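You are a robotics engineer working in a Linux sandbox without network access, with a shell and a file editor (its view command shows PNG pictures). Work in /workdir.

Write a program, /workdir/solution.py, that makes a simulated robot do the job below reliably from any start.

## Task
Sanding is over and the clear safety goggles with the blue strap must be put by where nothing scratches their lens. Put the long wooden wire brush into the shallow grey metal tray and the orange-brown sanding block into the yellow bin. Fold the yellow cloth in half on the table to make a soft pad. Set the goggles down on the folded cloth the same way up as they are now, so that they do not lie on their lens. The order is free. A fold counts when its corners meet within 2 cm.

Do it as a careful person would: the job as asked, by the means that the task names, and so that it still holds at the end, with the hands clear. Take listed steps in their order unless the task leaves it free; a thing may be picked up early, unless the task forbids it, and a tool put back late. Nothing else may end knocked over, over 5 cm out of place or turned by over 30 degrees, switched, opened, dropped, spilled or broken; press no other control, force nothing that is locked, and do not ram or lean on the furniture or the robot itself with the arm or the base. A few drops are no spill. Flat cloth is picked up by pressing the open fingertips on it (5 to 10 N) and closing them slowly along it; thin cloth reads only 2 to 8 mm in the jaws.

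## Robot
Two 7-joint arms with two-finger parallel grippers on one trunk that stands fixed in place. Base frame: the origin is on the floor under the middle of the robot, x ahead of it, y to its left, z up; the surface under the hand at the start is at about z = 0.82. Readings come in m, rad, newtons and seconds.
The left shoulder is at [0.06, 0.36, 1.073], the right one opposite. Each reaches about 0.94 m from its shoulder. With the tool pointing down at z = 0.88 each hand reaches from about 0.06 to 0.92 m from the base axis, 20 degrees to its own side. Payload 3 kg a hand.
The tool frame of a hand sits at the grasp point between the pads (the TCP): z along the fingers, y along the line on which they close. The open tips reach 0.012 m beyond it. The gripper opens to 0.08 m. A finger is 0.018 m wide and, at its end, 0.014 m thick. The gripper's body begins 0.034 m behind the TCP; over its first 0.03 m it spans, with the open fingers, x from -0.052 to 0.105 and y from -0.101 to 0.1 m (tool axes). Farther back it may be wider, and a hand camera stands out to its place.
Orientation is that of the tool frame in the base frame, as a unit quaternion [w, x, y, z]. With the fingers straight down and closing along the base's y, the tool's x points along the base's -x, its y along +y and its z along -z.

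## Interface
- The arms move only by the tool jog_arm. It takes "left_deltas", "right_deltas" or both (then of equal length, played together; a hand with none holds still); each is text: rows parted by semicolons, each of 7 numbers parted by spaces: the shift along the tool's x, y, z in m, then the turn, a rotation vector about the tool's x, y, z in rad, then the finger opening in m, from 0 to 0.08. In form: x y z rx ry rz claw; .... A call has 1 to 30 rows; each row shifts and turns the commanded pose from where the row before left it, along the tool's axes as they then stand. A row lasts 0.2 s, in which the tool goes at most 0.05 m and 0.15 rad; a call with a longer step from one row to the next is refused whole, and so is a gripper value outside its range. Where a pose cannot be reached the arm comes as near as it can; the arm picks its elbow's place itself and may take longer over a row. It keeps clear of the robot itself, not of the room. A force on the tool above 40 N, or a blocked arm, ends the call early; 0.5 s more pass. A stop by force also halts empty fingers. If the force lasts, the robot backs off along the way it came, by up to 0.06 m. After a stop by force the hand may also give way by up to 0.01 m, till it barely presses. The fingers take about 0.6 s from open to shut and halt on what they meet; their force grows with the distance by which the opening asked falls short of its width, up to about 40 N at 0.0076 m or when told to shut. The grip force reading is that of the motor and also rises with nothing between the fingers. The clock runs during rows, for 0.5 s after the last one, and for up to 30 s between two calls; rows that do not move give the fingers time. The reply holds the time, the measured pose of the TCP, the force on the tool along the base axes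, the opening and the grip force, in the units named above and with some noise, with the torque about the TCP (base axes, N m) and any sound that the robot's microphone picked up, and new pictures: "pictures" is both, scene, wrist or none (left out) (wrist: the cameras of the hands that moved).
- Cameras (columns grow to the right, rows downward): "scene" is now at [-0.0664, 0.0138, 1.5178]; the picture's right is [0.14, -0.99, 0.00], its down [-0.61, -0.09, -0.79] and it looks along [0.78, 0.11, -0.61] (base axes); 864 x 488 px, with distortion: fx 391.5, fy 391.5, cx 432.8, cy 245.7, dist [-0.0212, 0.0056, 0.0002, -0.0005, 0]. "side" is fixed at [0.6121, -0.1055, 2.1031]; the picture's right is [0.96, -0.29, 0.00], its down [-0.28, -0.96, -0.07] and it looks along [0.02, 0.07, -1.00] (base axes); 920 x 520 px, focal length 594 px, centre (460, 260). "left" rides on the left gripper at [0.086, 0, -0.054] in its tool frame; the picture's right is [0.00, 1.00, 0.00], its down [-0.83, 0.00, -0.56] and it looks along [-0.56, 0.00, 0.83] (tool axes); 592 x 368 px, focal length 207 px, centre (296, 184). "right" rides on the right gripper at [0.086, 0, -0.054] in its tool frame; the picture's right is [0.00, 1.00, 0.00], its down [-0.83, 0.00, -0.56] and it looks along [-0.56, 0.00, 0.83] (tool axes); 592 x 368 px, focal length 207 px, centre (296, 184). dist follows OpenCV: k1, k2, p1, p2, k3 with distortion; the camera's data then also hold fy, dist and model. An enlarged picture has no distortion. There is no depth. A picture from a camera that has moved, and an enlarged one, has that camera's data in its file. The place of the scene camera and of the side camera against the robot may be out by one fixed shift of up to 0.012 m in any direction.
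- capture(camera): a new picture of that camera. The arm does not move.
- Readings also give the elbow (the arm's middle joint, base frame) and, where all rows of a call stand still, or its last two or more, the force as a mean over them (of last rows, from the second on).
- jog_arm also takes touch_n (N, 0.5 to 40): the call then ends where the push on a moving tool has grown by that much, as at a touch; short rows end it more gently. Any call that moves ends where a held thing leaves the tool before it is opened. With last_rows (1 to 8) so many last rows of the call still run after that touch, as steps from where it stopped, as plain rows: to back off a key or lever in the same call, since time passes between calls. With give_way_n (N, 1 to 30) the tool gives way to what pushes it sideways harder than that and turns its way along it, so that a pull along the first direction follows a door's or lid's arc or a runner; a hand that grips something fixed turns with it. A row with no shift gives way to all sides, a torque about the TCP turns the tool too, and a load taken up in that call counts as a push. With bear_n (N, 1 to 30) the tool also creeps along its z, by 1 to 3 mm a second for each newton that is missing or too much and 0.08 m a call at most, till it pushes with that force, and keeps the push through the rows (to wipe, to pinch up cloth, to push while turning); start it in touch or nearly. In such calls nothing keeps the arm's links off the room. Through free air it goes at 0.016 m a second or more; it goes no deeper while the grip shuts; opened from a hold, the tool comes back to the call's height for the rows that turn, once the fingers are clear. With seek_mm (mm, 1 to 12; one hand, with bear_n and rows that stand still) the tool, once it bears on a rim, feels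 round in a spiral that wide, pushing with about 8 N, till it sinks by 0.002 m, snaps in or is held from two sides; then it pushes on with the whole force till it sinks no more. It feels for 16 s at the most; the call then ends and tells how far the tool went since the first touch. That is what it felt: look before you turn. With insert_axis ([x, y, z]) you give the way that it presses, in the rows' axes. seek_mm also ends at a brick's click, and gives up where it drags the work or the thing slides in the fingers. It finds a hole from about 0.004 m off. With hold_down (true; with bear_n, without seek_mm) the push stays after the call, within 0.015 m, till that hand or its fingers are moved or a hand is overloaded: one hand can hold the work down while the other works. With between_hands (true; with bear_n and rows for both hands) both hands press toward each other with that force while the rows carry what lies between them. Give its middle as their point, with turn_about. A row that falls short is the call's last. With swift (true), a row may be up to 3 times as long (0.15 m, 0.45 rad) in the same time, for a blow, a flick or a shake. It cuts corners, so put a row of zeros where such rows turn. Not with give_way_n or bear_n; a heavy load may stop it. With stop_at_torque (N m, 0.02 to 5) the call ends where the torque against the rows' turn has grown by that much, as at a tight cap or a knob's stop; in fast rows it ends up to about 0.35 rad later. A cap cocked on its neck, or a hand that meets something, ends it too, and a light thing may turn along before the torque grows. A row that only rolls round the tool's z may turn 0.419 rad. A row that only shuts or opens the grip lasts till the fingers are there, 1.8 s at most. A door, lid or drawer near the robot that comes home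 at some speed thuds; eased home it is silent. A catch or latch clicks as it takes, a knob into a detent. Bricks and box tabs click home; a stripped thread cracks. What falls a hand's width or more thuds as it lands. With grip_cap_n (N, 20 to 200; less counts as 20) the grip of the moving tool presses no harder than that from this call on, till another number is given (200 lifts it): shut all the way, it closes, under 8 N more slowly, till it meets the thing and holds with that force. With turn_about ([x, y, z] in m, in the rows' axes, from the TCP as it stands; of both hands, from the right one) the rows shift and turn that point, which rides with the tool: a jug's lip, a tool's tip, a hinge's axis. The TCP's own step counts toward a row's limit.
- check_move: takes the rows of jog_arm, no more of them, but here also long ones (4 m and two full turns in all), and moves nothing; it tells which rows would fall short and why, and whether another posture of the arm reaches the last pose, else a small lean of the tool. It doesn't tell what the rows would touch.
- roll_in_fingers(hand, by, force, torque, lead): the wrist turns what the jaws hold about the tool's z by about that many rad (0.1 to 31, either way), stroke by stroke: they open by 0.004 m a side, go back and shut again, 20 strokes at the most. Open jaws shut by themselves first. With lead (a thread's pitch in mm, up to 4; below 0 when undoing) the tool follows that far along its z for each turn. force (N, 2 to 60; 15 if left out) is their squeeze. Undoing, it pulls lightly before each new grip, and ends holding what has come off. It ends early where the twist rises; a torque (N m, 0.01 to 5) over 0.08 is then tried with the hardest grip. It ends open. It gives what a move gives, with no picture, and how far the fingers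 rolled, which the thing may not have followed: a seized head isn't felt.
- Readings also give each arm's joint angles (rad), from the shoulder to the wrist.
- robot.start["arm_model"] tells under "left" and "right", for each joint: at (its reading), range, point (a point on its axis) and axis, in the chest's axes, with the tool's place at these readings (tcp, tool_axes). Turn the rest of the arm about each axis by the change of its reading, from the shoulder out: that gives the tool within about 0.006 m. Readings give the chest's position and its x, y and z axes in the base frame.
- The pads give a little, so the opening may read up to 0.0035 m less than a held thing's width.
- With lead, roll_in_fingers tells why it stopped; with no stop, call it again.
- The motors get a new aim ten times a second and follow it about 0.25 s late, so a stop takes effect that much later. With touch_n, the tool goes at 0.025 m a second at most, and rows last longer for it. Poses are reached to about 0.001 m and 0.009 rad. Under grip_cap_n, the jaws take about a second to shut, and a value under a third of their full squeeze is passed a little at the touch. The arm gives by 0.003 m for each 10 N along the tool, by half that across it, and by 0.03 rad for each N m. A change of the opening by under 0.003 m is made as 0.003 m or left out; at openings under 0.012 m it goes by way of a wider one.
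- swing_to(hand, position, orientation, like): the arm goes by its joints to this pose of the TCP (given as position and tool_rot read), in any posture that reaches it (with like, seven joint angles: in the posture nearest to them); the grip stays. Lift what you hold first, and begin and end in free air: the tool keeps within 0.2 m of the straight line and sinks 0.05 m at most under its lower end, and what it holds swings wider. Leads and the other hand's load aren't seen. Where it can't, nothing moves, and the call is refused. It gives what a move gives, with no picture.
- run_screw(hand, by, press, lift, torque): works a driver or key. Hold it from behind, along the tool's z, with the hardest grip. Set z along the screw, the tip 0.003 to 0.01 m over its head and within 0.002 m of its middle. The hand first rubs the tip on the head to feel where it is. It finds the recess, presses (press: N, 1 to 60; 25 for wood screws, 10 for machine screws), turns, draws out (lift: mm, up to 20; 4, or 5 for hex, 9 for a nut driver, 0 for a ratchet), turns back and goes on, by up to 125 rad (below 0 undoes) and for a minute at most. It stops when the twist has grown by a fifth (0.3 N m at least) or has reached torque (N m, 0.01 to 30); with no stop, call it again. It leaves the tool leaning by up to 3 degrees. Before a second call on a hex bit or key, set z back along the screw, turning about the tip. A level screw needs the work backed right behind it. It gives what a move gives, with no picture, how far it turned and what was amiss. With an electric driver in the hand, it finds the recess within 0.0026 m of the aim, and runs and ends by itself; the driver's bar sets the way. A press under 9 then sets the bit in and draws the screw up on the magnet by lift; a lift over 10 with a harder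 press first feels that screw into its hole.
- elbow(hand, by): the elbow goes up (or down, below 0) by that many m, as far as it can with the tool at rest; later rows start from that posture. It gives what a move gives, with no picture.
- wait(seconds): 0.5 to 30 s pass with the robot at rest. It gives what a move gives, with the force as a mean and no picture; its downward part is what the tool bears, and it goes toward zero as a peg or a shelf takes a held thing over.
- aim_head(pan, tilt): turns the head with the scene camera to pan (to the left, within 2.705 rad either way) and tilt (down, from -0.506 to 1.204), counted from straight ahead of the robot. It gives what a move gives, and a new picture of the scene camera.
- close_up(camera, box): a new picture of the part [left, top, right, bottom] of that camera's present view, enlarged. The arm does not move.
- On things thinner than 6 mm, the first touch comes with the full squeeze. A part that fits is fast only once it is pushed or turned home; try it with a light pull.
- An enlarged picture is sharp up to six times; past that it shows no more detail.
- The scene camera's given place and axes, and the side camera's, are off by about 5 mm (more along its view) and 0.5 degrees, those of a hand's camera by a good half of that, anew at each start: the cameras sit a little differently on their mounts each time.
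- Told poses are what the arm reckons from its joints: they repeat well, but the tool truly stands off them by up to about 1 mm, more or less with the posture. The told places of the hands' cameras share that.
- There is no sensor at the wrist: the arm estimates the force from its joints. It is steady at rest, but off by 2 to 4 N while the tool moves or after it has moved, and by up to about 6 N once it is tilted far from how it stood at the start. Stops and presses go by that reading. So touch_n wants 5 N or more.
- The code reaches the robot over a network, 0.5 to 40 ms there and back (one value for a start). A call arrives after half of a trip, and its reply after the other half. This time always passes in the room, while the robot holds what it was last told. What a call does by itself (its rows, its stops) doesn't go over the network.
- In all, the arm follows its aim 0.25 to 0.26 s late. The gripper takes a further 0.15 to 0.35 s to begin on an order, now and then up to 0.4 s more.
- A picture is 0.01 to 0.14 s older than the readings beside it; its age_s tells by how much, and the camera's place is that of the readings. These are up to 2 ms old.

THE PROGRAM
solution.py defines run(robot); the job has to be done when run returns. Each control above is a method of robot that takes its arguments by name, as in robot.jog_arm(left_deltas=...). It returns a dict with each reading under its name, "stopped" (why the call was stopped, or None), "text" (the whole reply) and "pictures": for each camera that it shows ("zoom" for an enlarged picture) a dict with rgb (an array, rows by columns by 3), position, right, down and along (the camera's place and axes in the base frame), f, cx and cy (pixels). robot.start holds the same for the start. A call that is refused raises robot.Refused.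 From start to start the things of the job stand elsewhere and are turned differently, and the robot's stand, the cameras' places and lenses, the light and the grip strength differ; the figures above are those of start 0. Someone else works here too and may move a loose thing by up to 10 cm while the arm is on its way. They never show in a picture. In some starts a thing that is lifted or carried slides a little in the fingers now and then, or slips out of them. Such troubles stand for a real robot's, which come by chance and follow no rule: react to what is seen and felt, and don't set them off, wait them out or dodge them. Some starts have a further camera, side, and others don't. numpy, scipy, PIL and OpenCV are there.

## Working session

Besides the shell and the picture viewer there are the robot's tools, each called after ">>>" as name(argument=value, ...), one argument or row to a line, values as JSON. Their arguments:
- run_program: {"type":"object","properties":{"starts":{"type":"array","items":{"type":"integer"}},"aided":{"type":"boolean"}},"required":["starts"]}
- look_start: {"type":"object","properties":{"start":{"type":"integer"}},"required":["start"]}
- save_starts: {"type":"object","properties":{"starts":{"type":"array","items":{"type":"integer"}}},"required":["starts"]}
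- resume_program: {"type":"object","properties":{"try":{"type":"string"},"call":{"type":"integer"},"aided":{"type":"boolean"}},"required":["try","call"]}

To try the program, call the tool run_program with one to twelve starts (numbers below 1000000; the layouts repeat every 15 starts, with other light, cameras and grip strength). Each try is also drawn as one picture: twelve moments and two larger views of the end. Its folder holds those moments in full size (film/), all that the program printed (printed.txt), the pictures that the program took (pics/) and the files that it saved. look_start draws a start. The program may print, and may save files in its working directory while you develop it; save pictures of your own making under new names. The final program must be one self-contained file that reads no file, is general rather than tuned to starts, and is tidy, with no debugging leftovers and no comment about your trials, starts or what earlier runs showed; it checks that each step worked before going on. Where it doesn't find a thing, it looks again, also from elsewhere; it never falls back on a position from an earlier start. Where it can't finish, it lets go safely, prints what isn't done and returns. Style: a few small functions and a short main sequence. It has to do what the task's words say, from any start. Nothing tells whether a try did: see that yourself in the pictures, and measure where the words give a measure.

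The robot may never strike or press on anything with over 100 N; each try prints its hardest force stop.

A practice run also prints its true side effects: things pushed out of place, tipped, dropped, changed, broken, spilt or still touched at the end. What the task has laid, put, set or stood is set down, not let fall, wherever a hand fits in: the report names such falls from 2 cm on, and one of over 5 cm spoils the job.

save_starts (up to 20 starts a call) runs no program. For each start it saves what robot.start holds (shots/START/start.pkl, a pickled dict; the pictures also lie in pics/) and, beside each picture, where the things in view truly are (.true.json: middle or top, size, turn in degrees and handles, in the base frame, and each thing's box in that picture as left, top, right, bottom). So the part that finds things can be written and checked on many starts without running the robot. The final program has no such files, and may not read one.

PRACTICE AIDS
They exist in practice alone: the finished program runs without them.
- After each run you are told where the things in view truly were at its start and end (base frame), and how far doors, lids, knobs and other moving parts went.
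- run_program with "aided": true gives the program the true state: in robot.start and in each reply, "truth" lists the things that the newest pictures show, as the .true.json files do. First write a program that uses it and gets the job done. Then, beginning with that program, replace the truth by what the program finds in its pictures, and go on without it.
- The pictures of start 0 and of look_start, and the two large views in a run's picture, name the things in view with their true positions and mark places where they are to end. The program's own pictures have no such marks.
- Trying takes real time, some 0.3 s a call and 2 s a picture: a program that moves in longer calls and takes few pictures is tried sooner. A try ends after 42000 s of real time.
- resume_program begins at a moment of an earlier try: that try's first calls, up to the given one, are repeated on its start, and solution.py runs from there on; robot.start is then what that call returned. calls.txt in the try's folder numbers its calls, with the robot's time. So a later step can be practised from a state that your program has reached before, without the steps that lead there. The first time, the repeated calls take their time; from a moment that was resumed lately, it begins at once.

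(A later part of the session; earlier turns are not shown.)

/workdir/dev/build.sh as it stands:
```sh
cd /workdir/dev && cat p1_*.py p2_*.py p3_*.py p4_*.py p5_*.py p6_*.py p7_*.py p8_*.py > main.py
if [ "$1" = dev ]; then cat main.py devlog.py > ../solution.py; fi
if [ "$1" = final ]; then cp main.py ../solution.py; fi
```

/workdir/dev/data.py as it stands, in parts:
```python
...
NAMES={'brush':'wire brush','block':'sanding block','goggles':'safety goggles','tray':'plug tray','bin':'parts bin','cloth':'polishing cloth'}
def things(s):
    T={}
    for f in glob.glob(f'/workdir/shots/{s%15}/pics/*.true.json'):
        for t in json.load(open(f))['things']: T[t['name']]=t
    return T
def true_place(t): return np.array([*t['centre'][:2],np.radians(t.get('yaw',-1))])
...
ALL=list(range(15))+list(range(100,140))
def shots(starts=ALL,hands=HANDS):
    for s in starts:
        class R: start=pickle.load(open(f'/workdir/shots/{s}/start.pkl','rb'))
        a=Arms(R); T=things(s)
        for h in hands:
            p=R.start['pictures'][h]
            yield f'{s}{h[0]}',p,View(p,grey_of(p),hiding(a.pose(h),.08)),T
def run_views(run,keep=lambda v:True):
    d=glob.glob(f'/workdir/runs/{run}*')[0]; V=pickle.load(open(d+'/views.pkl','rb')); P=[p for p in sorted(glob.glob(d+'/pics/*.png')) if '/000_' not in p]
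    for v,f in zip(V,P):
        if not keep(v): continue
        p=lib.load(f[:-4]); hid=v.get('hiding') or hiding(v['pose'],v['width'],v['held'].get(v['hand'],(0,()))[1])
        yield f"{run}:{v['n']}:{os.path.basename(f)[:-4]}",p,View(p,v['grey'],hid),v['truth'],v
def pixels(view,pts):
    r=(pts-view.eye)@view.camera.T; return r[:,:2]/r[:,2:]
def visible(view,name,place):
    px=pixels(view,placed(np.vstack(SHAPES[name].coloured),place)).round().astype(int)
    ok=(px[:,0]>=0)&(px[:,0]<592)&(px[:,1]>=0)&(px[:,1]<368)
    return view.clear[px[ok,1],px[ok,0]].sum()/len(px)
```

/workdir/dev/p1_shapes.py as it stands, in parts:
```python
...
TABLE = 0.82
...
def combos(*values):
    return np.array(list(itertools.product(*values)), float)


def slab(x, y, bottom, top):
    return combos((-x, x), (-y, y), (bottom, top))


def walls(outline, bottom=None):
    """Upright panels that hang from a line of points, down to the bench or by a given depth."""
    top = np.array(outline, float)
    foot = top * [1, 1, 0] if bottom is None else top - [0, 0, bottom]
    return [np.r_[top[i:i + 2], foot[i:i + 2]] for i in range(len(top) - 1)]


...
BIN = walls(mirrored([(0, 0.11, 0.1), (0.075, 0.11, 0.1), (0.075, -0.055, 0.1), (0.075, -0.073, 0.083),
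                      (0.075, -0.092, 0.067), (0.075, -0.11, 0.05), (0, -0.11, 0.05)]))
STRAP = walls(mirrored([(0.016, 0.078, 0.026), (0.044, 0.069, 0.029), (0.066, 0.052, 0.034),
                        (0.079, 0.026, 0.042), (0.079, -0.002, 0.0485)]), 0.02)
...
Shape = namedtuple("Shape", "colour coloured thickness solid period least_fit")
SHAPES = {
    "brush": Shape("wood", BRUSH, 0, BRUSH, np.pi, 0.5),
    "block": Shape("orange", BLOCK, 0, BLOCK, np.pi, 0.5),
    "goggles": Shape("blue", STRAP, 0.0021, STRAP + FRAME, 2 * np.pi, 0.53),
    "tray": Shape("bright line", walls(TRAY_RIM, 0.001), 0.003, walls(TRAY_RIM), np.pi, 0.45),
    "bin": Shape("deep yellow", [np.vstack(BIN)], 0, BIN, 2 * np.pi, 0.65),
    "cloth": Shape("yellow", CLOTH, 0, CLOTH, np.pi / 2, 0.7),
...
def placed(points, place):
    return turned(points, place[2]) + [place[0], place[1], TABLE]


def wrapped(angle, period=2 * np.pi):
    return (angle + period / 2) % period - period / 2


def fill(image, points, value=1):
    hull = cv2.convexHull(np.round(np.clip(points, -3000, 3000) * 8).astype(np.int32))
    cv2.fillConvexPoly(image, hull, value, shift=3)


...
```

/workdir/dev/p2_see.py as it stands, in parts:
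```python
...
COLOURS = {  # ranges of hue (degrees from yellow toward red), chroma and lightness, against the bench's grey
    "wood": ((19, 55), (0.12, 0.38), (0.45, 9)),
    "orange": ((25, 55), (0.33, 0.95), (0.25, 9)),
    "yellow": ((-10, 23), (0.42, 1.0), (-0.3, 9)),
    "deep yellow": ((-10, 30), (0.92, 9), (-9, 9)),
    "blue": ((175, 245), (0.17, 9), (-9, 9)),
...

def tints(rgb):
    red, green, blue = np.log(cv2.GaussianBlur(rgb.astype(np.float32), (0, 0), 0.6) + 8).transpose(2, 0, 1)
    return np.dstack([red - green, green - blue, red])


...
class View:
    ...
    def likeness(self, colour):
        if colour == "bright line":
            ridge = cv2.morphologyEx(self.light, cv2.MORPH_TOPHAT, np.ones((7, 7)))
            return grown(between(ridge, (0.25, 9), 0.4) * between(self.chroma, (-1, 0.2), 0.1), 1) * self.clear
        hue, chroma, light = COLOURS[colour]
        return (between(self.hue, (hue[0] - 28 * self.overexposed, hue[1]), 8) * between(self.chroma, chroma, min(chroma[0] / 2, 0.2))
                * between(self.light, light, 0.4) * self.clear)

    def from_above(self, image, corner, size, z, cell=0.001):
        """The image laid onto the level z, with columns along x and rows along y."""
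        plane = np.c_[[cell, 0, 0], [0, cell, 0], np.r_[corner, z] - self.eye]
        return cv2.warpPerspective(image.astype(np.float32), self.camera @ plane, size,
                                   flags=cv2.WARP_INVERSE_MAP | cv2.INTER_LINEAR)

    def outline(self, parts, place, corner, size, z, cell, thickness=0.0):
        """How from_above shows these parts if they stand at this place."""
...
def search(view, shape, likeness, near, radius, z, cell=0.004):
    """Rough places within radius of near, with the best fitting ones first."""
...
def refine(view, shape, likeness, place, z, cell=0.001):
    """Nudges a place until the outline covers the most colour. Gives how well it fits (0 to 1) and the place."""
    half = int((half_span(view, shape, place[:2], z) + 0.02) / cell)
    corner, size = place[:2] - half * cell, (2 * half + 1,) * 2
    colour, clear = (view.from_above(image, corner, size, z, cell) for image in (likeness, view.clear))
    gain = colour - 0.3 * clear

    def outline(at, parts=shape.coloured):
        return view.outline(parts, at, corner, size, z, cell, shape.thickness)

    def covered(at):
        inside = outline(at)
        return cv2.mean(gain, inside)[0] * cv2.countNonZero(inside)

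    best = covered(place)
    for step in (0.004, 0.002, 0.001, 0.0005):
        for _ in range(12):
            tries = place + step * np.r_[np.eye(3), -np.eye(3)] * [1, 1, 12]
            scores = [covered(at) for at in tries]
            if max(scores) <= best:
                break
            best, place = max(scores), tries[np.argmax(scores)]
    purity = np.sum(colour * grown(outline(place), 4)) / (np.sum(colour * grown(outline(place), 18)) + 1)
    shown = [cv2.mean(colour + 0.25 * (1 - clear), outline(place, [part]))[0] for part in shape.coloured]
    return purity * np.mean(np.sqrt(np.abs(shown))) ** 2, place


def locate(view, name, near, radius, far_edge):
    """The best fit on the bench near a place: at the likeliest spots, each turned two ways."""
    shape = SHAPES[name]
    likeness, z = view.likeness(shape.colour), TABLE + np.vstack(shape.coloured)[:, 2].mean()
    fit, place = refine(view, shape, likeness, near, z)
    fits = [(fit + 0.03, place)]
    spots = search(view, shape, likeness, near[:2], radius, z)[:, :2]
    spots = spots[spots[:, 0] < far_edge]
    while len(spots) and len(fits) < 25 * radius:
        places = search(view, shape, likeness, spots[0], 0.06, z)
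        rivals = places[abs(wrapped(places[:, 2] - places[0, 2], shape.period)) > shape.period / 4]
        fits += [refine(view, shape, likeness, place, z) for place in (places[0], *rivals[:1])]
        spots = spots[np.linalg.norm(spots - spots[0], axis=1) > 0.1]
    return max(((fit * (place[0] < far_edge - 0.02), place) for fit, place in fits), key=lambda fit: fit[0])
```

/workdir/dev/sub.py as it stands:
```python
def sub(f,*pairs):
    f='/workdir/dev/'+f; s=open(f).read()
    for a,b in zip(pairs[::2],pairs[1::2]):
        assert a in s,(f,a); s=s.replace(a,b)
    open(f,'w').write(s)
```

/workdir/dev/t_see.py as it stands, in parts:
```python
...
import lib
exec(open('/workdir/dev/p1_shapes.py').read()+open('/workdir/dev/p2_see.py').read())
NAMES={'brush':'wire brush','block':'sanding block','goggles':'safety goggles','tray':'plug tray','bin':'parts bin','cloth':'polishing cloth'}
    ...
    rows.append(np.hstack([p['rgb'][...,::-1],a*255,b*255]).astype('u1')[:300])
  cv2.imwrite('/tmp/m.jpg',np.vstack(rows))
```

```bash
cd /workdir; grep -n "left the tool\|left the\|stopped" runs/013_start28/log.txt | sed -E 's/ j\[[^]]*\]//g' | cut -c1-260 | tail -6; grep -n -i "held\|slip" runs/013_start28/calls.txt | cut -c1-300 | head -5
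cat > dev/t_bin.py <<'EOF'
import sys; sys.path.insert(0,'/workdir/dev')
from data import *
from multiprocessing import Pool
cv2.setNumThreads(1)
def one(s):
    out=[]
    for tag,p,v,T in shots([s]):
        b=true_place(T['parts bin']); c=true_place(T['polishing cloth'])
        row=[tag]
        for n,pl in (('bin',b),('cloth',c)):
            m=np.zeros(v.hue.shape,np.uint8); fill(m,pixels(v,placed(np.vstack(SHAPES[n].coloured),pl))); m=cv2.erode(m,np.ones((5,5)))*(v.clear>0)
            row.append(np.percentile(v.chroma[m>0],[5,15,50,85,95]) if m.sum()>800 else None)
        out.append(row)
    return out
R=sum(Pool(2).map(one,ALL),[])
for i,n in ((1,'bin'),(2,'cloth')):
    A=np.array([r[i] for r in R if r[i] is not None]); print(n,len(A)); print(np.percentile(A,[0,10,50,90,100],axis=0).round(2))
EOF
python3 dev/t_bin.py
```

```text
52:[ 27  82.2] rx13 890 -180 870 ypr 12 -25 0 w12.6 F[-1, 2, 2] {'touch_n': 6} stopped in row 11 (right hand): the force on the tool changed by as much as was asked; the
78:[ 41 120.6] rx13 876 -467 853 ypr 70 -0 -10 w65.9 F[-1, 0, 1] {'touch_n': 5} stopped in row 13 (right hand): the force on the tool changed by as much as was asked; the
106:[ 57 152.8] lx13 489 -369 866 ypr -66 -15 -0 w27.5 F[1, -2, 1] {'touch_n': 5} stopped in row 5 (left hand): the force on the tool changed by as much as was asked; the c
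175:[ 88 218.9] lx11 596 223 919 ypr -28 0 0 w19.7 F[2, -1, -1]  stopped in row 4 (left hand): the held thing left the tool; the commanded pose is now the 
176:[ 88 218.9] put TROUBLE stopped in row 4 (left hand): the held thing left the tool; the commanded pose is now the measured one
180:[ 90 223.9] lx21 606 249 904 ypr -120 -0 -0 w0.0 F[1, -2, 0] {'touch_n': 6} stopped in row 6 (left hand): the force on the tool changed by as much as was asked; the c
bin 109
[[0.02 0.07 1.2  1.3  1.31]
 [0.06 0.79 1.3  1.36 1.43]
 [0.59 1.08 1.36 1.56 1.68]
 [0.87 1.26 1.45 1.68 1.79]
 [1.11 1.36 1.47 1.75 1.84]]
cloth 110
[[0.31 0.64 0.7  0.72 0.74]
 [0.51 0.66 0.72 0.75 0.76]
 [0.56 0.69 0.75 0.77 0.78]
 [0.59 0.72 0.77 0.8  0.81]
 [0.64 0.74 0.78 0.82 0.84]]
```

```bash
cd /workdir; cat > dev/t_bin2.py <<'EOF'
import sys; sys.path.insert(0,'/workdir/dev')
from data import *
from multiprocessing import Pool
cv2.setNumThreads(1)
def views(s):
    if s=='run':
        for tag,p,v,T,_ in run_views('013_start28',lambda v:v['n'] in (2,3,18,24,30,38,44,62,63)):
            if 'parts bin' in T: yield tag[12:15],v,T['parts bin'],true_place(things(13)['polishing cloth'])
    else:
        for tag,p,v,T in shots([s]): yield tag,v,T['parts bin'],true_place(T['polishing cloth'])
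def one(a):
    s,lim=a; out=[]; M.COLOURS['deep yellow']=((-10,30),(lim,9),(-9,9))
    for tag,v,b,c in views(s):
        tp=true_place(b); fit,pl=locate(v,'bin',tp+[0.02,0.02,0.2],0.12,2); f2,_=locate(v,'bin',c,0.08,2)
        out.append((tag,fit,*((pl-tp)[:2]*1000),np.degrees(wrapped(pl[2]-tp[2])),visible(v,'bin',tp),f2))
    return out
P=Pool(2)
for lim in (0.55,0.65,0.78,0.85):
    R=sum(P.map(one,[(s,lim) for s in list(range(15))+list(range(100,110))]),[]); V=np.array([r[1:] for r in R if r[5]>0.8])
    print(lim,len(V),'fit',np.percentile(V[:,0],[0,10,50]).round(2),'err90/max',np.percentile(abs(V[:,1:4]),90,axis=0).round(1),abs(V[:,1:4]).max(0).round(0),'cloth false',np.percentile([r[6] for r in R],[50,100]).round(2))
    print('   ',*[f'{r[0]}{r[1]:.2f}({r[2]:.0f},{r[3]:.0f},{r[4]:.0f})' for r in one(('run',lim))])
EOF
time python3 dev/t_bin2.py
```

```text
0.55 30 fit [0.72 0.78 0.9 ] err90/max [18.8 25.9  4.9] [ 25.  44. 179.] cloth false [0.91 0.97]
    2:00.89(-7,6,-1) 3:00.89(-11,9,0) 18:0.38(-15,32,-11) 24:0.39(-16,36,-12) 30:0.48(-29,33,-7) 38:0.64(0,-2,0) 44:0.81(0,-3,-1) 62:0.86(-9,5,-2) 63:0.77(-10,9,0)
0.65 30 fit [0.71 0.76 0.89] err90/max [18.4 24.5  5.8] [ 25.  41. 179.] cloth false [0.82 0.89]
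    2:00.87(-8,6,-1) 3:00.86(-14,10,0) 18:0.36(-7,10,-2) 24:0.38(-12,21,-6) 30:0.46(-28,28,-5) 38:0.63(0,-2,0) 44:0.81(0,-3,-1) 62:0.85(-8,4,-3) 63:0.74(-15,10,0)
0.78 30 fit [0.68 0.71 0.85] err90/max [22.1 23.1  6.7] [ 26.  39. 177.] cloth false [0.3  0.43]
    2:00.85(-10,6,-2) 3:00.81(-21,12,0) 18:0.37(-4,3,0) 24:0.37(-4,4,0) 30:0.44(-29,21,0) 38:0.63(0,-1,0) 44:0.80(0,-3,-1) 62:0.82(-10,4,-3) 63:0.70(-26,12,-1)
0.85 30 fit [0.65 0.68 0.83] err90/max [21.1 26.2  7. ] [ 26.  37. 177.] cloth false [0.15 0.55]
    2:00.83(-11,6,-2) 3:00.78(-21,12,0) 18:0.37(-5,4,0) 24:0.37(-5,3,0) 30:0.43(-32,17,3) 38:0.62(0,-2,0) 44:0.79(0,-3,-1) 62:0.80(-8,4,-5) 63:0.67(-26,12,-1)
real	3m17.097s
user	5m23.125s
sys	0m1.493s
```

```bash
cd /workdir; sed -i 's/"deep yellow": ((-10, 30), (0.92, 9)/"deep yellow": ((-10, 30), (0.78, 9)/' dev/p2_see.py; sh dev/build.sh dev; time python3 dev/t_fit.py bin 'ALL[:25]'; python3 - <<'EOF'
import sys; sys.path.insert(0,'/workdir/dev')
from data import *
o=[]
for tag,p,v,T in shots(range(15)):
    tp=true_place(T['parts bin'])
    if visible(v,'bin',tp)>0.8:
        fit,pl=locate(v,'bin',tp+[0.02,0.02,0.2],0.12,2); o.append(f'{tag}:{fit:.2f}({(pl-tp)[0]*1e3:.0f},{(pl-tp)[1]*1e3:.0f},{np.degrees(wrapped(pl[2]-tp[2])):.0f})')
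print(*o)
EOF
```

```text
== bin good 23 fit pct [0.71 0.74 0.8  0.86 0.93] err95 [ 8.1 13.1  2.9] time 1.93
  worst false 5r:0.81(-30,-35,88)v0.8 8l:0.77(-9,55,-83)v0.0 3l:0.75(-14,57,-176)v0.0 9l:0.72(-14,56,117)v0.0 108l:0.66(-30,84,-54)v0.0 1l:0.60(-87,126,-174)v0.0 6l:0.58(-73,98,166)v0.0
  missed 0r:0.58(-9,7,-174)v0.8 5r:0.81(-30,-35,88)v0.8
0l:0.86(-8,22,3) 1l:0.68(-1,33,17) 2r:0.93(-5,-2,0) 3l:0.94(-10,16,2) 3r:0.94(-6,8,-1) 4r:0.77(-6,3,-1) 6l:0.71(-24,34,-0) 6r:0.85(2,1,1) 7l:0.69(-22,14,-1) 7r:0.86(-6,5,-2) 8l:0.92(-12,16,6) 8r:0.81(-1,7,1) 9l:0.85(-15,10,2) 9r:0.96(-4,3,0) 10r:0.82(2,8,-0) 11l:0.87(-11,16,0) 12r:0.90(-3,4,-1) 13l:0.79(-26,20,-0) 14r:0.88(-5,7,-2)
real	0m50.697s
user	1m37.194s
sys	0m0.481s
```

```bash
cd /workdir; cat > /tmp/ov2.py <<'EOF'
import sys; sys.path.insert(0,'/workdir/dev')
from data import *
name,want=sys.argv[1],sys.argv[2].split(','); sh=SHAPES[name]; out=[]
for tag,p,v,T in shots(sorted({int(w[:-1]) for w in want})):
    if tag not in want: continue
    tp=true_place(T[NAMES[name]]); fit,pl=locate(v,name,tp+[0.02,0.02,0.2],0.12,2); z=TABLE+np.vstack(sh.coloured)[:,2].mean()
    c=tp[:2]-[0.22,0.22]; size=(440,440)
    L=v.from_above(v.likeness(sh.colour),c,size,z); im=np.dstack([v.from_above(p['rgb'][...,k],c,size,z) for k in (2,1,0)]).astype('u1'); l=np.dstack([L*255]*3).astype('u1')
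    for place,col in ((pl,(0,0,255)),(tp,(0,255,0))):
        O=v.outline(sh.coloured,place,c,size,z,0.001,sh.thickness); cs=cv2.findContours(O,cv2.RETR_EXTERNAL,cv2.CHAIN_APPROX_NONE)[0]
        cv2.drawContours(l,cs,-1,col,1)
    cv2.putText(im,f'{tag} {fit:.2f}',(2,20),0,0.7,(255,255,255)); out.append(cv2.resize(np.vstack([im,l]),None,fx=0.6,fy=0.6,interpolation=cv2.INTER_AREA))
cv2.imwrite('/tmp/m.jpg',np.hstack(out))
EOF
python3 /tmp/ov2.py bin 1l,6l,13l,5r,0r
```

```text
(no output)
```

View /tmp/m.jpg

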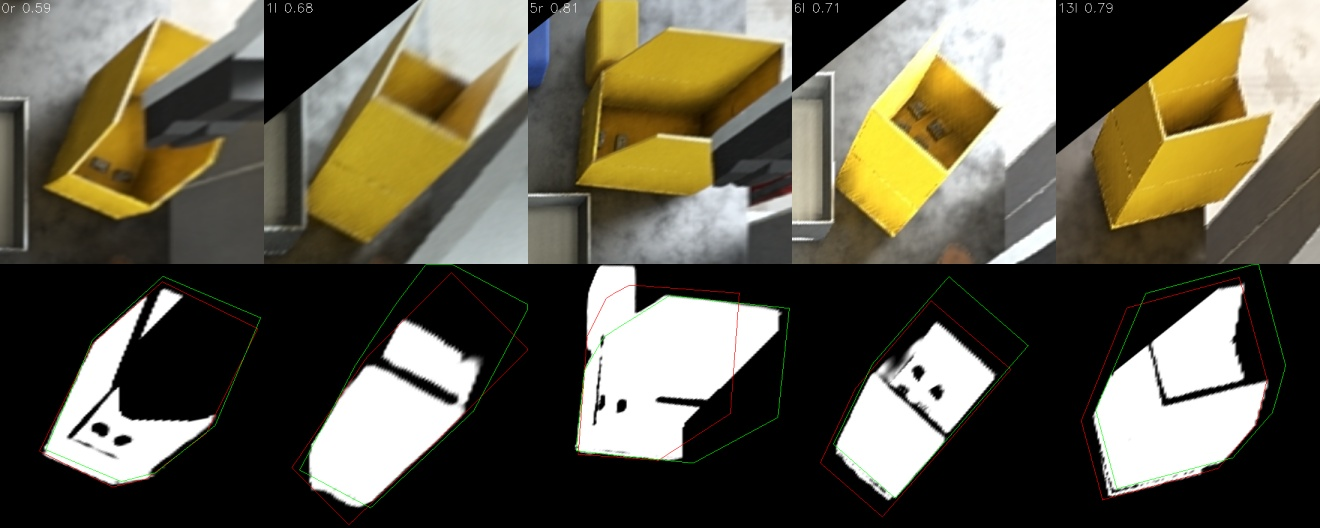

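```bash
cd /workdir/dev; python3 - <<'EOF'
from sub import sub
sub('p1_shapes.py','''STRAP = walls(''','''BIN_FACES = [np.array([(x, 0.11, 0), (x, 0.11, 0.1), (x, -0.055, 0.1), (x, -0.11, 0.05), (x, -0.11, 0)]) for x in (-0.075, 0.075)] + [
    combos((-0.075, 0.075), (0.11,), (0, 0.1)), slab(0.075, 0.11, 0, 0.05)]
STRAP = walls(''','Shape("deep yellow", [np.vstack(BIN)], 0, BIN, 2 * np.pi, 0.65)','Shape("deep yellow", BIN_FACES, 0, BIN, 2 * np.pi, 0.55)')
EOF
cd ..; sh dev/build.sh dev; sed -i 's/for lim in (0.55,0.65,0.78,0.85)/for lim in (0.72,0.8)/' dev/t_bin2.py; time python3 dev/t_bin2.py; python3 /tmp/ov2.py bin 1l,6l,13l,5r,0r
```

```text
0.72 28 fit [0.46 0.73 0.9 ] err90/max [14.7 19.9 14.2] [ 20.  24. 101.] cloth false [0.51 0.66]
    2:00.96(-4,4,-2) 3:00.87(-2,7,0) 18:0.39(-3,3,1) 24:0.39(-12,-15,-74) 30:0.55(-2,4,-1) 38:0.73(0,-2,-0) 44:0.87(0,-3,-1) 62:0.93(-5,3,-2) 63:0.82(-1,6,0)
0.8 28 fit [0.43 0.67 0.87] err90/max [14.8 19.7 12.3] [ 21.  23. 101.] cloth false [0.23 0.57]
    2:00.95(-3,3,-2) 3:00.80(-2,8,1) 18:0.40(-4,3,0) 24:0.40(-4,3,-0) 30:0.54(-4,4,-1) 38:0.72(0,-2,-0) 44:0.86(0,-3,-1) 62:0.92(-4,2,-3) 63:0.78(-1,6,0)
real	1m43.405s
user	2m49.766s
sys	0m0.976s
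```

View /tmp/m.jpg

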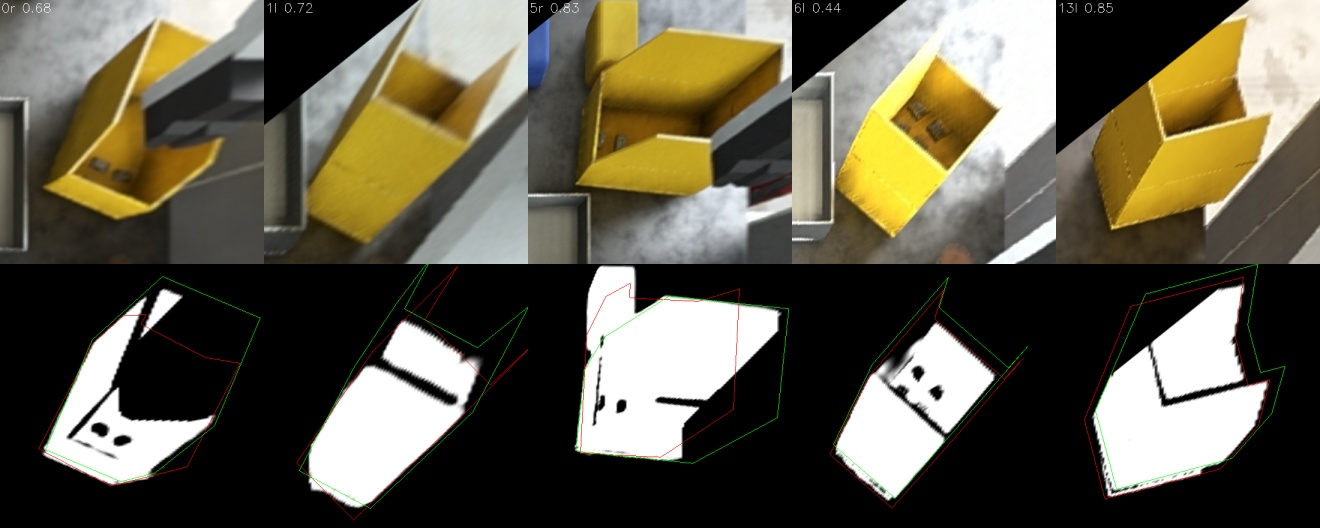

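```bash
cd /workdir/dev; python3 - <<'EOF'
from sub import sub
sub('p1_shapes.py','''BIN_FACES = [np.array([(x, 0.11, 0), (x, 0.11, 0.1), (x, -0.055, 0.1), (x, -0.11, 0.05), (x, -0.11, 0)]) for x in (-0.075, 0.075)] + [
    combos((-0.075, 0.075), (0.11,), (0, 0.1)), slab(0.075, 0.11, 0, 0.05)]''',
'''BIN_FACES = [np.r_[slab(0.075, 0.11, 0, 0.05), top] for top in (
    combos((-0.075,), (-0.055, 0.11), (0.1,)), combos((0.075,), (-0.055, 0.11), (0.1,)), combos((-0.075, 0.075), (0.11,), (0.1,)))]''')
sub('p2_see.py','''    while len(spots) and len(fits) < 25 * radius:
        places = search(view, shape, likeness, spots[0], 0.06, z)
        rivals = places[abs(wrapped(places[:, 2] - places[0, 2], shape.period)) > shape.period / 4]
        fits += [refine(view, shape, likeness, place, z) for place in (places[0], *rivals[:1])]
        spots = spots[np.linalg.norm(spots - spots[0], axis=1) > 0.1]
''','''    for spot in distinct(spots, lambda a, b: np.linalg.norm(a - b, axis=1) > 0.1, round(12 * radius)):
        places = search(view, shape, likeness, spot, 0.06, z)
        fits += [refine(view, shape, likeness, place, z)
                 for place in distinct(places, lambda a, b: abs(wrapped(a[:, 2] - b[2], shape.period)) > 0.9, 4)]
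''','''def locate(view, name, near, radius, far_edge):
    """The best fit on the bench near a place: at the likeliest spots, each turned two ways."""''','''def distinct(rows, differ, count):
    """The first rows that differ from all that were picked before them."""
    while len(rows) and count:
        yield rows[0]
        rows, count = rows[differ(rows, rows[0])], count - 1


def locate(view, name, near, radius, far_edge):
    """The best fit on the bench near a place: at the likeliest spots, each turned several ways."""''')
EOF
cd ..; sh dev/build.sh dev; sed -i 's/for lim in (0.72,0.8)/for lim in (0.76,)/' dev/t_bin2.py; time python3 dev/t_bin2.py; time python3 dev/t_fit.py bin,goggles 'ALL[:30]'
```

```text
0.76 27 fit [0.8  0.82 0.9 ] err90/max [14.  23.2  4.9] [25. 38. 17.] cloth false [0.37 0.52]
    2:00.91(-8,5,-3) 3:00.87(-15,11,0) 18:0.40(-5,5,0) 24:0.40(-5,5,-1) 30:0.53(-19,15,-0) 38:0.69(0,-2,-0) 44:0.80(0,-3,-1) 62:0.87(-9,4,-4) 63:0.74(-15,10,0)
== bin good 26 fit pct [0.79 0.81 0.84 0.89 0.94] err95 [ 8.1 12.6  2.3] time 2.66
  worst false 12r:0.89(40,-22,177)v1.0 110r:0.86(-21,10,2)v0.9 5r:0.85(-30,-35,89)v0.7 9l:0.75(-9,59,177)v0.0 3l:0.74(-8,59,-116)v0.0 8l:0.73(-21,59,-73)v0.0 114l:0.70(-0,78,42)v0.0
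  missed 0r:0.61(-7,7,-176)v0.7 5r:0.85(-30,-35,89)v0.7 12r:0.89(40,-22,177)v1.0 110r:0.86(-21,10,2)v0.9
== goggles good 30 fit pct [0.58 0.65 0.71 0.77 0.92] err95 [6.8 6.  2.1] time 1.71
  worst false 108r:0.49(-28,-1039,131)v0.0 110r:0.49(46,-1020,113)v0.0 114r:0.46(-124,-984,93)v0.0 100r:0.46(-65,-1078,80)v0.0 12r:0.46(-58,-1010,122)v0.0 4r:0.46(47,-1066,47)v0.0 8r:0.45(-135,-1028,82)v0.0
  missed
real	0m54.717s
user	1m28.762s
sys	0m0.676s

real	2m20.745s
user	4m21.012s
sys	0m0.875s
```

```bash
cd /workdir/dev; python3 - <<'EOF'
from sub import sub
sub('p1_shapes.py','''BIN_FACES = [np.r_[slab(0.075, 0.11, 0, 0.05), top] for top in (
    combos((-0.075,), (-0.055, 0.11), (0.1,)), combos((0.075,), (-0.055, 0.11), (0.1,)), combos((-0.075, 0.075), (0.11,), (0.1,)))]''',
'''BIN_FACES = [np.r_[combos((x,), (-0.11, 0.11), (0.05,)), combos((x,), (-0.055, 0.11), (0.1,))] for x in (-0.075, 0.075)] + [
    combos((-0.075, 0.075), (0.11,), (0.05, 0.1)), slab(0.075, 0.11, 0, 0.05)]''')
sub('p2_see.py','''    shown = [cv2.mean(colour + 0.25 * (1 - clear), outline(place, [part]))[0] for part in shape.coloured]
    return purity * np.mean(np.sqrt(np.abs(shown))) ** 2, place''','''    parts = [outline(place, [part]) for part in shape.coloured]
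    shown = np.abs([cv2.mean(colour + 0.25 * (1 - clear), part)[0] for part in parts])
    return purity * np.average(np.sqrt(shown), weights=np.sqrt([cv2.countNonZero(part) + 1 for part in parts])) ** 2, place''')
EOF
cd ..; sh dev/build.sh dev; time python3 dev/t_bin2.py; time python3 dev/t_fit.py bin,goggles,tray 'ALL[:30]'
```

```text
0.76 21 fit [0.73 0.79 0.93] err90/max [13.  15.5 13.5] [ 28.  23. 101.] cloth false [0.38 0.5 ]
    2:00.96(-3,3,-2) 3:00.87(-2,7,1) 18:0.43(-14,-13,-74) 24:0.43(-12,-15,-75) 30:0.52(-5,4,-0) 38:0.66(0,-1,0) 44:0.83(0,-3,-1) 62:0.94(-4,2,-3) 63:0.79(-3,7,0)
== bin good 24 fit pct [0.8  0.81 0.85 0.89 0.93] err95 [8.2 8.7 2.9] time 1.89
  worst false 109r:0.87(19,12,99)v1.0 110r:0.86(-22,10,2)v0.9 5r:0.82(-29,-39,88)v0.7 100r:0.81(2,32,91)v0.8 3l:0.79(-11,59,-111)v0.0 4r:0.79(17,3,99)v0.9 9l:0.78(-3,47,107)v0.0
  missed 4r:0.79(17,3,99)v0.9 100r:0.81(2,32,91)v0.8 109r:0.87(19,12,99)v1.0 110r:0.86(-22,10,2)v0.9
== goggles good 30 fit pct [0.63 0.65 0.71 0.79 0.91] err95 [6.8 6.  2.1] time 1.3
  worst false 108r:0.46(-28,-1039,131)v0.0 110r:0.46(46,-1020,113)v0.0 114r:0.43(-124,-984,93)v0.0 12r:0.43(-58,-1010,122)v0.0 100r:0.43(-64,-1080,82)v0.0 4r:0.42(47,-1066,47)v0.0 8r:0.41(-135,-1028,82)v0.0
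  missed
== tray good 30 fit pct [0.54 0.59 0.7  0.78 0.83] err95 [5.3 5.  0. ] time 0.75
  worst false 9l:0.44(-6,36,0)v0.0 102l:0.43(-2,36,0)v0.0 113l:0.40(-52,78,-90)v0.0 109l:0.38(-45,90,90)v0.0 12l:0.38(-47,76,-90)v0.0 114l:0.37(-52,87,90)v0.0 8l:0.32(-1,33,0)v0.0
  missed
real	0m39.268s
user	1m4.351s
sys	0m0.445s

real	2m7.058s
user	3m55.628s
sys	0m0.668s
```

```bash
cd /workdir; python3 /tmp/ov2.py bin 109r,110r,100r,4r,3l
```

```text
(no output)
```

View /tmp/m.jpg

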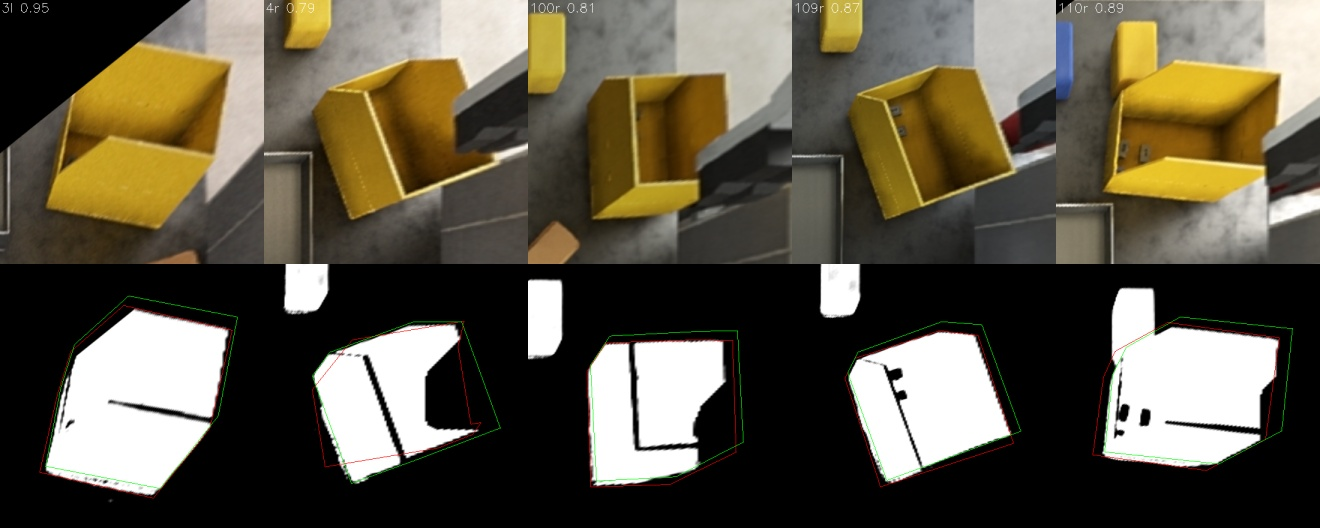

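```bash
cd /workdir; cat > /tmp/dims.py <<'EOF'
import sys; sys.path.insert(0,'/workdir/dev')
from data import *
print(things(3)['parts bin'])
D=[]
for tag,p,v,T in shots(ALL):
    tp=true_place(T['parts bin'])
    if visible(v,'bin',tp)>0.8: D.append((v,cv2.morphologyEx(v.likeness('deep yellow'),cv2.MORPH_CLOSE,np.ones((5,5)))-0.5*v.clear,tp))
def faces(x,yb,yf,h,hf,ys,dx):
    return [np.r_[combos((s+dx,),(yf,yb),(hf,)),combos((s+dx,),(ys,yb),(h,))] for s in (-x,x)]+[combos((-x+dx,x+dx),(yb,),(hf,h)),combos((-x+dx,x+dx),(yf,yb),(0,hf))]
def score(q):
    t=0
    for v,g,tp in D:
        m=np.zeros((368*3,592*3),np.uint8)
        for f in faces(*q): fill(m,(pixels(v,placed(f,tp))+0.5)*3-0.5,255)
        t+=(cv2.resize(m,(592,368),interpolation=cv2.INTER_AREA)/255*g).sum()
    return t/len(D)
q=np.array([0.075,0.11,-0.11,0.1,0.05,-0.055,0]); best=score(q); print(len(D),best)
for st in (0.004,0.002,0.001):
    for _ in range(4):
        imp=0
        for i in range(7):
            for s in (st,-st):
                r=q.copy(); r[i]+=s; c=score(r)
                if c>best: best,q,imp=c,r,1; break
        if not imp: break
    print(q.round(4),best)
EOF
time python3 /tmp/dims.py
```

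```text
{'name': 'parts bin', 'centre': [0.784, -0.283, 0.87], 'size': [0.15, 0.22, 0.1], 'yaw': -79.0, 'tilt': 0, 'foot_top_z': [0.82, 0.92], 'box': [0, 139, 129, 240]}
52 3003.7201764859974
[ 0.075  0.11  -0.11   0.092  0.042 -0.055  0.   ] 3084.9140746125017
[ 0.075  0.11  -0.11   0.09   0.042 -0.057  0.   ] 3085.1878874304425
[ 0.075  0.109 -0.11   0.091  0.042 -0.056  0.   ] 3086.021429622272
real	0m9.071s
user	0m10.620s
sys	0m1.610s
```

```bash
cd /workdir/dev; python3 - <<'EOF'
from sub import sub
sub('p1_shapes.py','''BIN_FACES = [np.r_[combos((x,), (-0.11, 0.11), (0.05,)), combos((x,), (-0.055, 0.11), (0.1,))] for x in (-0.075, 0.075)] + [
    combos((-0.075, 0.075), (0.11,), (0.05, 0.1)), slab(0.075, 0.11, 0, 0.05)]''',
'''BIN_FACES = [np.r_[combos((x,), (-0.11, 0.11), (0.043,)), combos((x,), (-0.055, 0.11), (0.092,))] for x in (-0.075, 0.075)] + [
    combos((-0.075, 0.075), (0.11,), (0.043, 0.092)), slab(0.075, 0.11, 0, 0.043)]''')
sub('p2_see.py','(0.78, 9)','(0.76, 9)')
EOF
cd ..; sh dev/build.sh dev; time python3 dev/t_bin2.py; time python3 dev/t_fit.py bin
```

```text
0.76 21 fit [0.75 0.84 0.94] err90/max [15. 12. 17.] [ 18.  18. 102.] cloth false [0.38 0.49]
    2:00.97(2,-9,0) 3:00.92(2,4,-0) 18:0.44(7,-28,-69) 24:0.44(4,-27,-72) 30:0.53(10,-4,-1) 38:0.68(-30,43,89) 44:0.83(-1,4,-2) 62:0.95(2,-10,-1) 63:0.84(2,3,-1)
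== bin good 49 fit pct [0.73 0.77 0.87 0.9  0.97] err95 [8.4 6.8 2.7] time 1.9
  worst false 124r:0.88(23,-3,100)v1.0 129l:0.82(0,46,167)v0.0 5r:0.82(-26,-42,85)v0.7 9l:0.81(-7,47,177)v0.0 132r:0.80(6,-3,179)v0.8 4r:0.80(19,-2,102)v1.0 120r:0.79(-1,4,-178)v0.6
  missed 4r:0.80(19,-2,102)v1.0 124r:0.88(23,-3,100)v1.0 132r:0.80(6,-3,179)v0.8
real	0m39.453s
user	1m4.806s
sys	0m0.387s

real	1m46.793s
user	3m29.534s
sys	0m0.775s
```

```bash
cd /workdir/dev; cp p2_see.py /tmp/p2_before.py; python3 - <<'EOF'
from sub import sub
sub('p2_see.py','''    return purity * np.average(np.sqrt(shown), weights=np.sqrt([cv2.countNonZero(part) + 1 for part in parts])) ** 2, place''',
'''    return Fit(purity * np.average(np.sqrt(shown), weights=np.sqrt([cv2.countNonZero(part) + 1 for part in parts])) ** 2, best, place)''',
'''"""Nudges a place until the outline covers the most colour. Gives how well it fits (0 to 1) and the place."""''','''"""Nudges a place until the outline covers the most colour."""''',
'''def tints(rgb):''','''Fit = namedtuple("Fit", "quality covered place")


def tints(rgb):''',
'''    fit, place = refine(view, shape, likeness, near, z)
    fits = [(fit + 0.03, place)]
''','''    fits = [refine(view, shape, likeness, near, z)]
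    fits[0] = Fit(fits[0].quality + 0.03, fits[0].covered * 1.02, fits[0].place)
''','''    return max(((fit * (place[0] < far_edge - 0.02), place) for fit, place in fits), key=lambda fit: fit[0])''',
'''    best = max(fits, key=lambda fit: fit.quality * (fit.place[0] < far_edge - 0.02))
    best = max((fit for fit in fits if np.linalg.norm(fit.place[:2] - best.place[:2]) < 0.07), key=lambda fit: fit.covered)
    return best.quality * (best.place[0] < far_edge - 0.02), best.place''')
EOF
cd ..; sh dev/build.sh dev; time python3 dev/t_bin2.py; time python3 dev/t_fit.py bin,goggles,tray,block,brush 'ALL[:35]'
```

```text
0.76 21 fit [0.75 0.81 0.94] err90/max [8.5 8.5 2.9] [15. 16. 17.] cloth false [0.35 0.49]
    2:00.97(2,-9,0) 3:00.92(2,4,-0) 18:0.40(7,-6,0) 24:0.40(9,-9,1) 30:0.53(10,-4,-1) 38:0.68(-6,0,-1) 44:0.83(-1,4,-2) 62:0.95(2,-10,-1) 63:0.84(2,3,-1)
== bin good 35 fit pct [0.75 0.78 0.85 0.9  0.97] err95 [10.1  6.5  2.1] time 2.04
  worst false 9l:0.81(-7,47,177)v0.0 3l:0.79(-11,60,-111)v0.0 8l:0.77(-13,55,-78)v0.0 108l:0.68(-44,51,5)v0.0 114l:0.66(1,51,112)v0.0 1l:0.60(-23,109,72)v0.0 7l:0.60(-46,114,76)v0.0
  missed
== goggles good 35 fit pct [0.63 0.65 0.73 0.79 0.91] err95 [6.7 6.7 2.1] time 1.42
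  worst false 108r:0.46(-28,-1039,131)v0.0 110r:0.46(46,-1020,113)v0.0 114r:0.43(-124,-984,93)v0.0 12r:0.43(-58,-1010,122)v0.0 100r:0.43(-65,-1078,80)v0.0 4r:0.42(47,-1066,47)v0.0 8r:0.41(-135,-1028,82)v0.0
  missed
== tray good 35 fit pct [0.45 0.54 0.67 0.77 0.83] err95 [5. 5. 0.] time 0.82
  worst false 115l:0.51(-1,27,0)v0.0 9l:0.44(-6,36,0)v0.0 102l:0.43(-2,36,0)v0.0 109l:0.38(0,45,0)v0.0 12l:0.38(-47,76,-90)v0.0 113l:0.37(-7,33,0)v0.0 114l:0.37(-7,42,0)v0.0
  missed
== block good 65 fit pct [0.76 0.77 0.85 0.89 0.99] err95 [10.   8.2  5.1] time 0.52
  worst false 100l:0.66(-17,13,21)v0.0 115l:0.65(-10,13,-33)v0.0 118r:0.64(20,13,6)v0.8 13r:0.62(17,13,2)v1.0 10l:0.48(-16,6,80)v0.0
  missed 13r:0.62(17,13,2)v1.0 118r:0.64(20,13,6)v0.8
== brush good 57 fit pct [0.66 0.69 0.78 0.83 0.92] err95 [6.4 6.2 1.1] time 0.7
  worst false 0r:0.68(-32,-33,1)v0.0 5r:0.61(-51,-25,1)v0.0 105r:0.60(-32,-36,0)v0.0 4r:0.52(-70,-34,2)v0.0 110r:0.51(-47,-19,3)v0.0 2r:0.38(37,-28,2)v0.9 106r:0.37(75,-52,-5)v0.0
  missed 2r:0.38(37,-28,2)v0.9 107r:0.36(55,-27,5)v1.0
real	0m42.874s
user	1m9.232s
sys	0m0.503s

real	3m37.858s
user	6m22.448s
sys	0m0.780s
```

```bash
cd /workdir; sed -i 's/(0.043,)/(0.047,)/; s/(0.092,)/(0.096,)/; s/(0.043, 0.092)), slab(0.075, 0.11, 0, 0.043)/(0.047, 0.096)), slab(0.075, 0.11, 0, 0.047)/' dev/p1_shapes.py; grep -A1 BIN_FACES dev/p1_shapes.py | head -2; sh dev/build.sh dev; grep -n "bottom view\|HELD" runs/013_start28/log.txt | cut -c1-100; cat > /tmp/bot.py <<'EOF'
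import sys; sys.path.insert(0,'/workdir/dev')
from data import *
out=[]
run=sys.argv[1]; want=dict((int(a.split(':')[0]),a.split(':')[1]) for a in sys.argv[2].split(','))
for tag,p,v,T,d in run_views(run,lambda v:v['n'] in want):
    n=want[d['n']]; tp=true_place(T[NAMES[n]]); im=np.ascontiguousarray(p['rgb'][...,::-1]); L=v.likeness(SHAPES[n].colour)
    im[cv2.Canny((L*255).astype('u1'),100,200)>0]=(0,0,255); im[cv2.Canny((v.clear*255).astype('u1'),100,200)>0]=(0,255,0); out.append(im)
    if not d['held']:
      for off in ([0,0,0],[0.03*np.cos(tp[2]),0.03*np.sin(tp[2]),0],[-0.05*np.cos(tp[2]),-0.05*np.sin(tp[2]),0]):
        f,pl=locate(v,n,tp+off,0.12,2); print(tag,n,round(f,2),((pl-tp)[:2]*1000).round(),np.degrees(wrapped(pl[2]-tp[2],SHAPES[n].period)).round())
while len(out)%3: out.append(out[0]*0)
cv2.imwrite('/tmp/m.jpg',cv2.resize(np.vstack([np.hstack(out[i:i+3]) for i in range(0,len(out),3)]),None,fx=0.75,fy=0.75,interpolation=cv2.INTER_AREA))
EOF
```

```text
BIN_FACES = [np.r_[combos((x,), (-0.11, 0.11), (0.047,)), combos((x,), (-0.055, 0.11), (0.096,))] for x in (-0.075, 0.075)] + [
    combos((-0.075, 0.075), (0.11,), (0.047, 0.096)), slab(0.075, 0.11, 0, 0.047)]
68:[ 35 101.8]  (bottom view)
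73:[ 38 110.4]  view right HELD block at [-34.  -1.   5.] yaw 0 tilt 10
75:[ 39 110.4]  view left HELD block at [-35.  -1.   5.] yaw 0 tilt 10
95:[ 50 139.6]  (bottom view)
100:[ 53 147.0]  view left HELD brush at [-32.  -0.   7.] yaw -0 tilt 0
102:[ 54 147.0]  view right HELD brush at [-31.   0.   6.] yaw -0 tilt 0
171:[ 86 215.4]  (bottom view)
207:[101 248.6]  (bottom view)
212:[104 253.4]  view left HELD goggles at [  0. -58.  29.] yaw 0 tilt 1
214:[105 253.4]  view right HELD goggles at [  0. -58.  29.] yaw 0 tilt 1
```

```bash
cd /workdir; python3 /tmp/bot.py 013_start28 35:block,38:block,50:brush,53:brush,86:goggles,104:goggles
```

```text
013_start28:35:047_right block 0.59 [ 2. -3.] -5.0
013_start28:35:047_right block 0.59 [ 2. -2.] -5.0
013_start28:35:047_right block 0.56 [ 2. -3.] -4.0
013_start28:50:066_left brush 0.69 [-5.  0.] 0.0
013_start28:50:066_left brush 0.66 [-2.  1.] -1.0
013_start28:50:066_left brush 0.66 [-8.  2.] -1.0
013_start28:86:108_left goggles 0.61 [0. 8.] -3.0
013_start28:86:108_left goggles 0.57 [-2. 11.] -5.0
013_start28:86:108_left goggles 0.63 [1. 7.] -3.0
```

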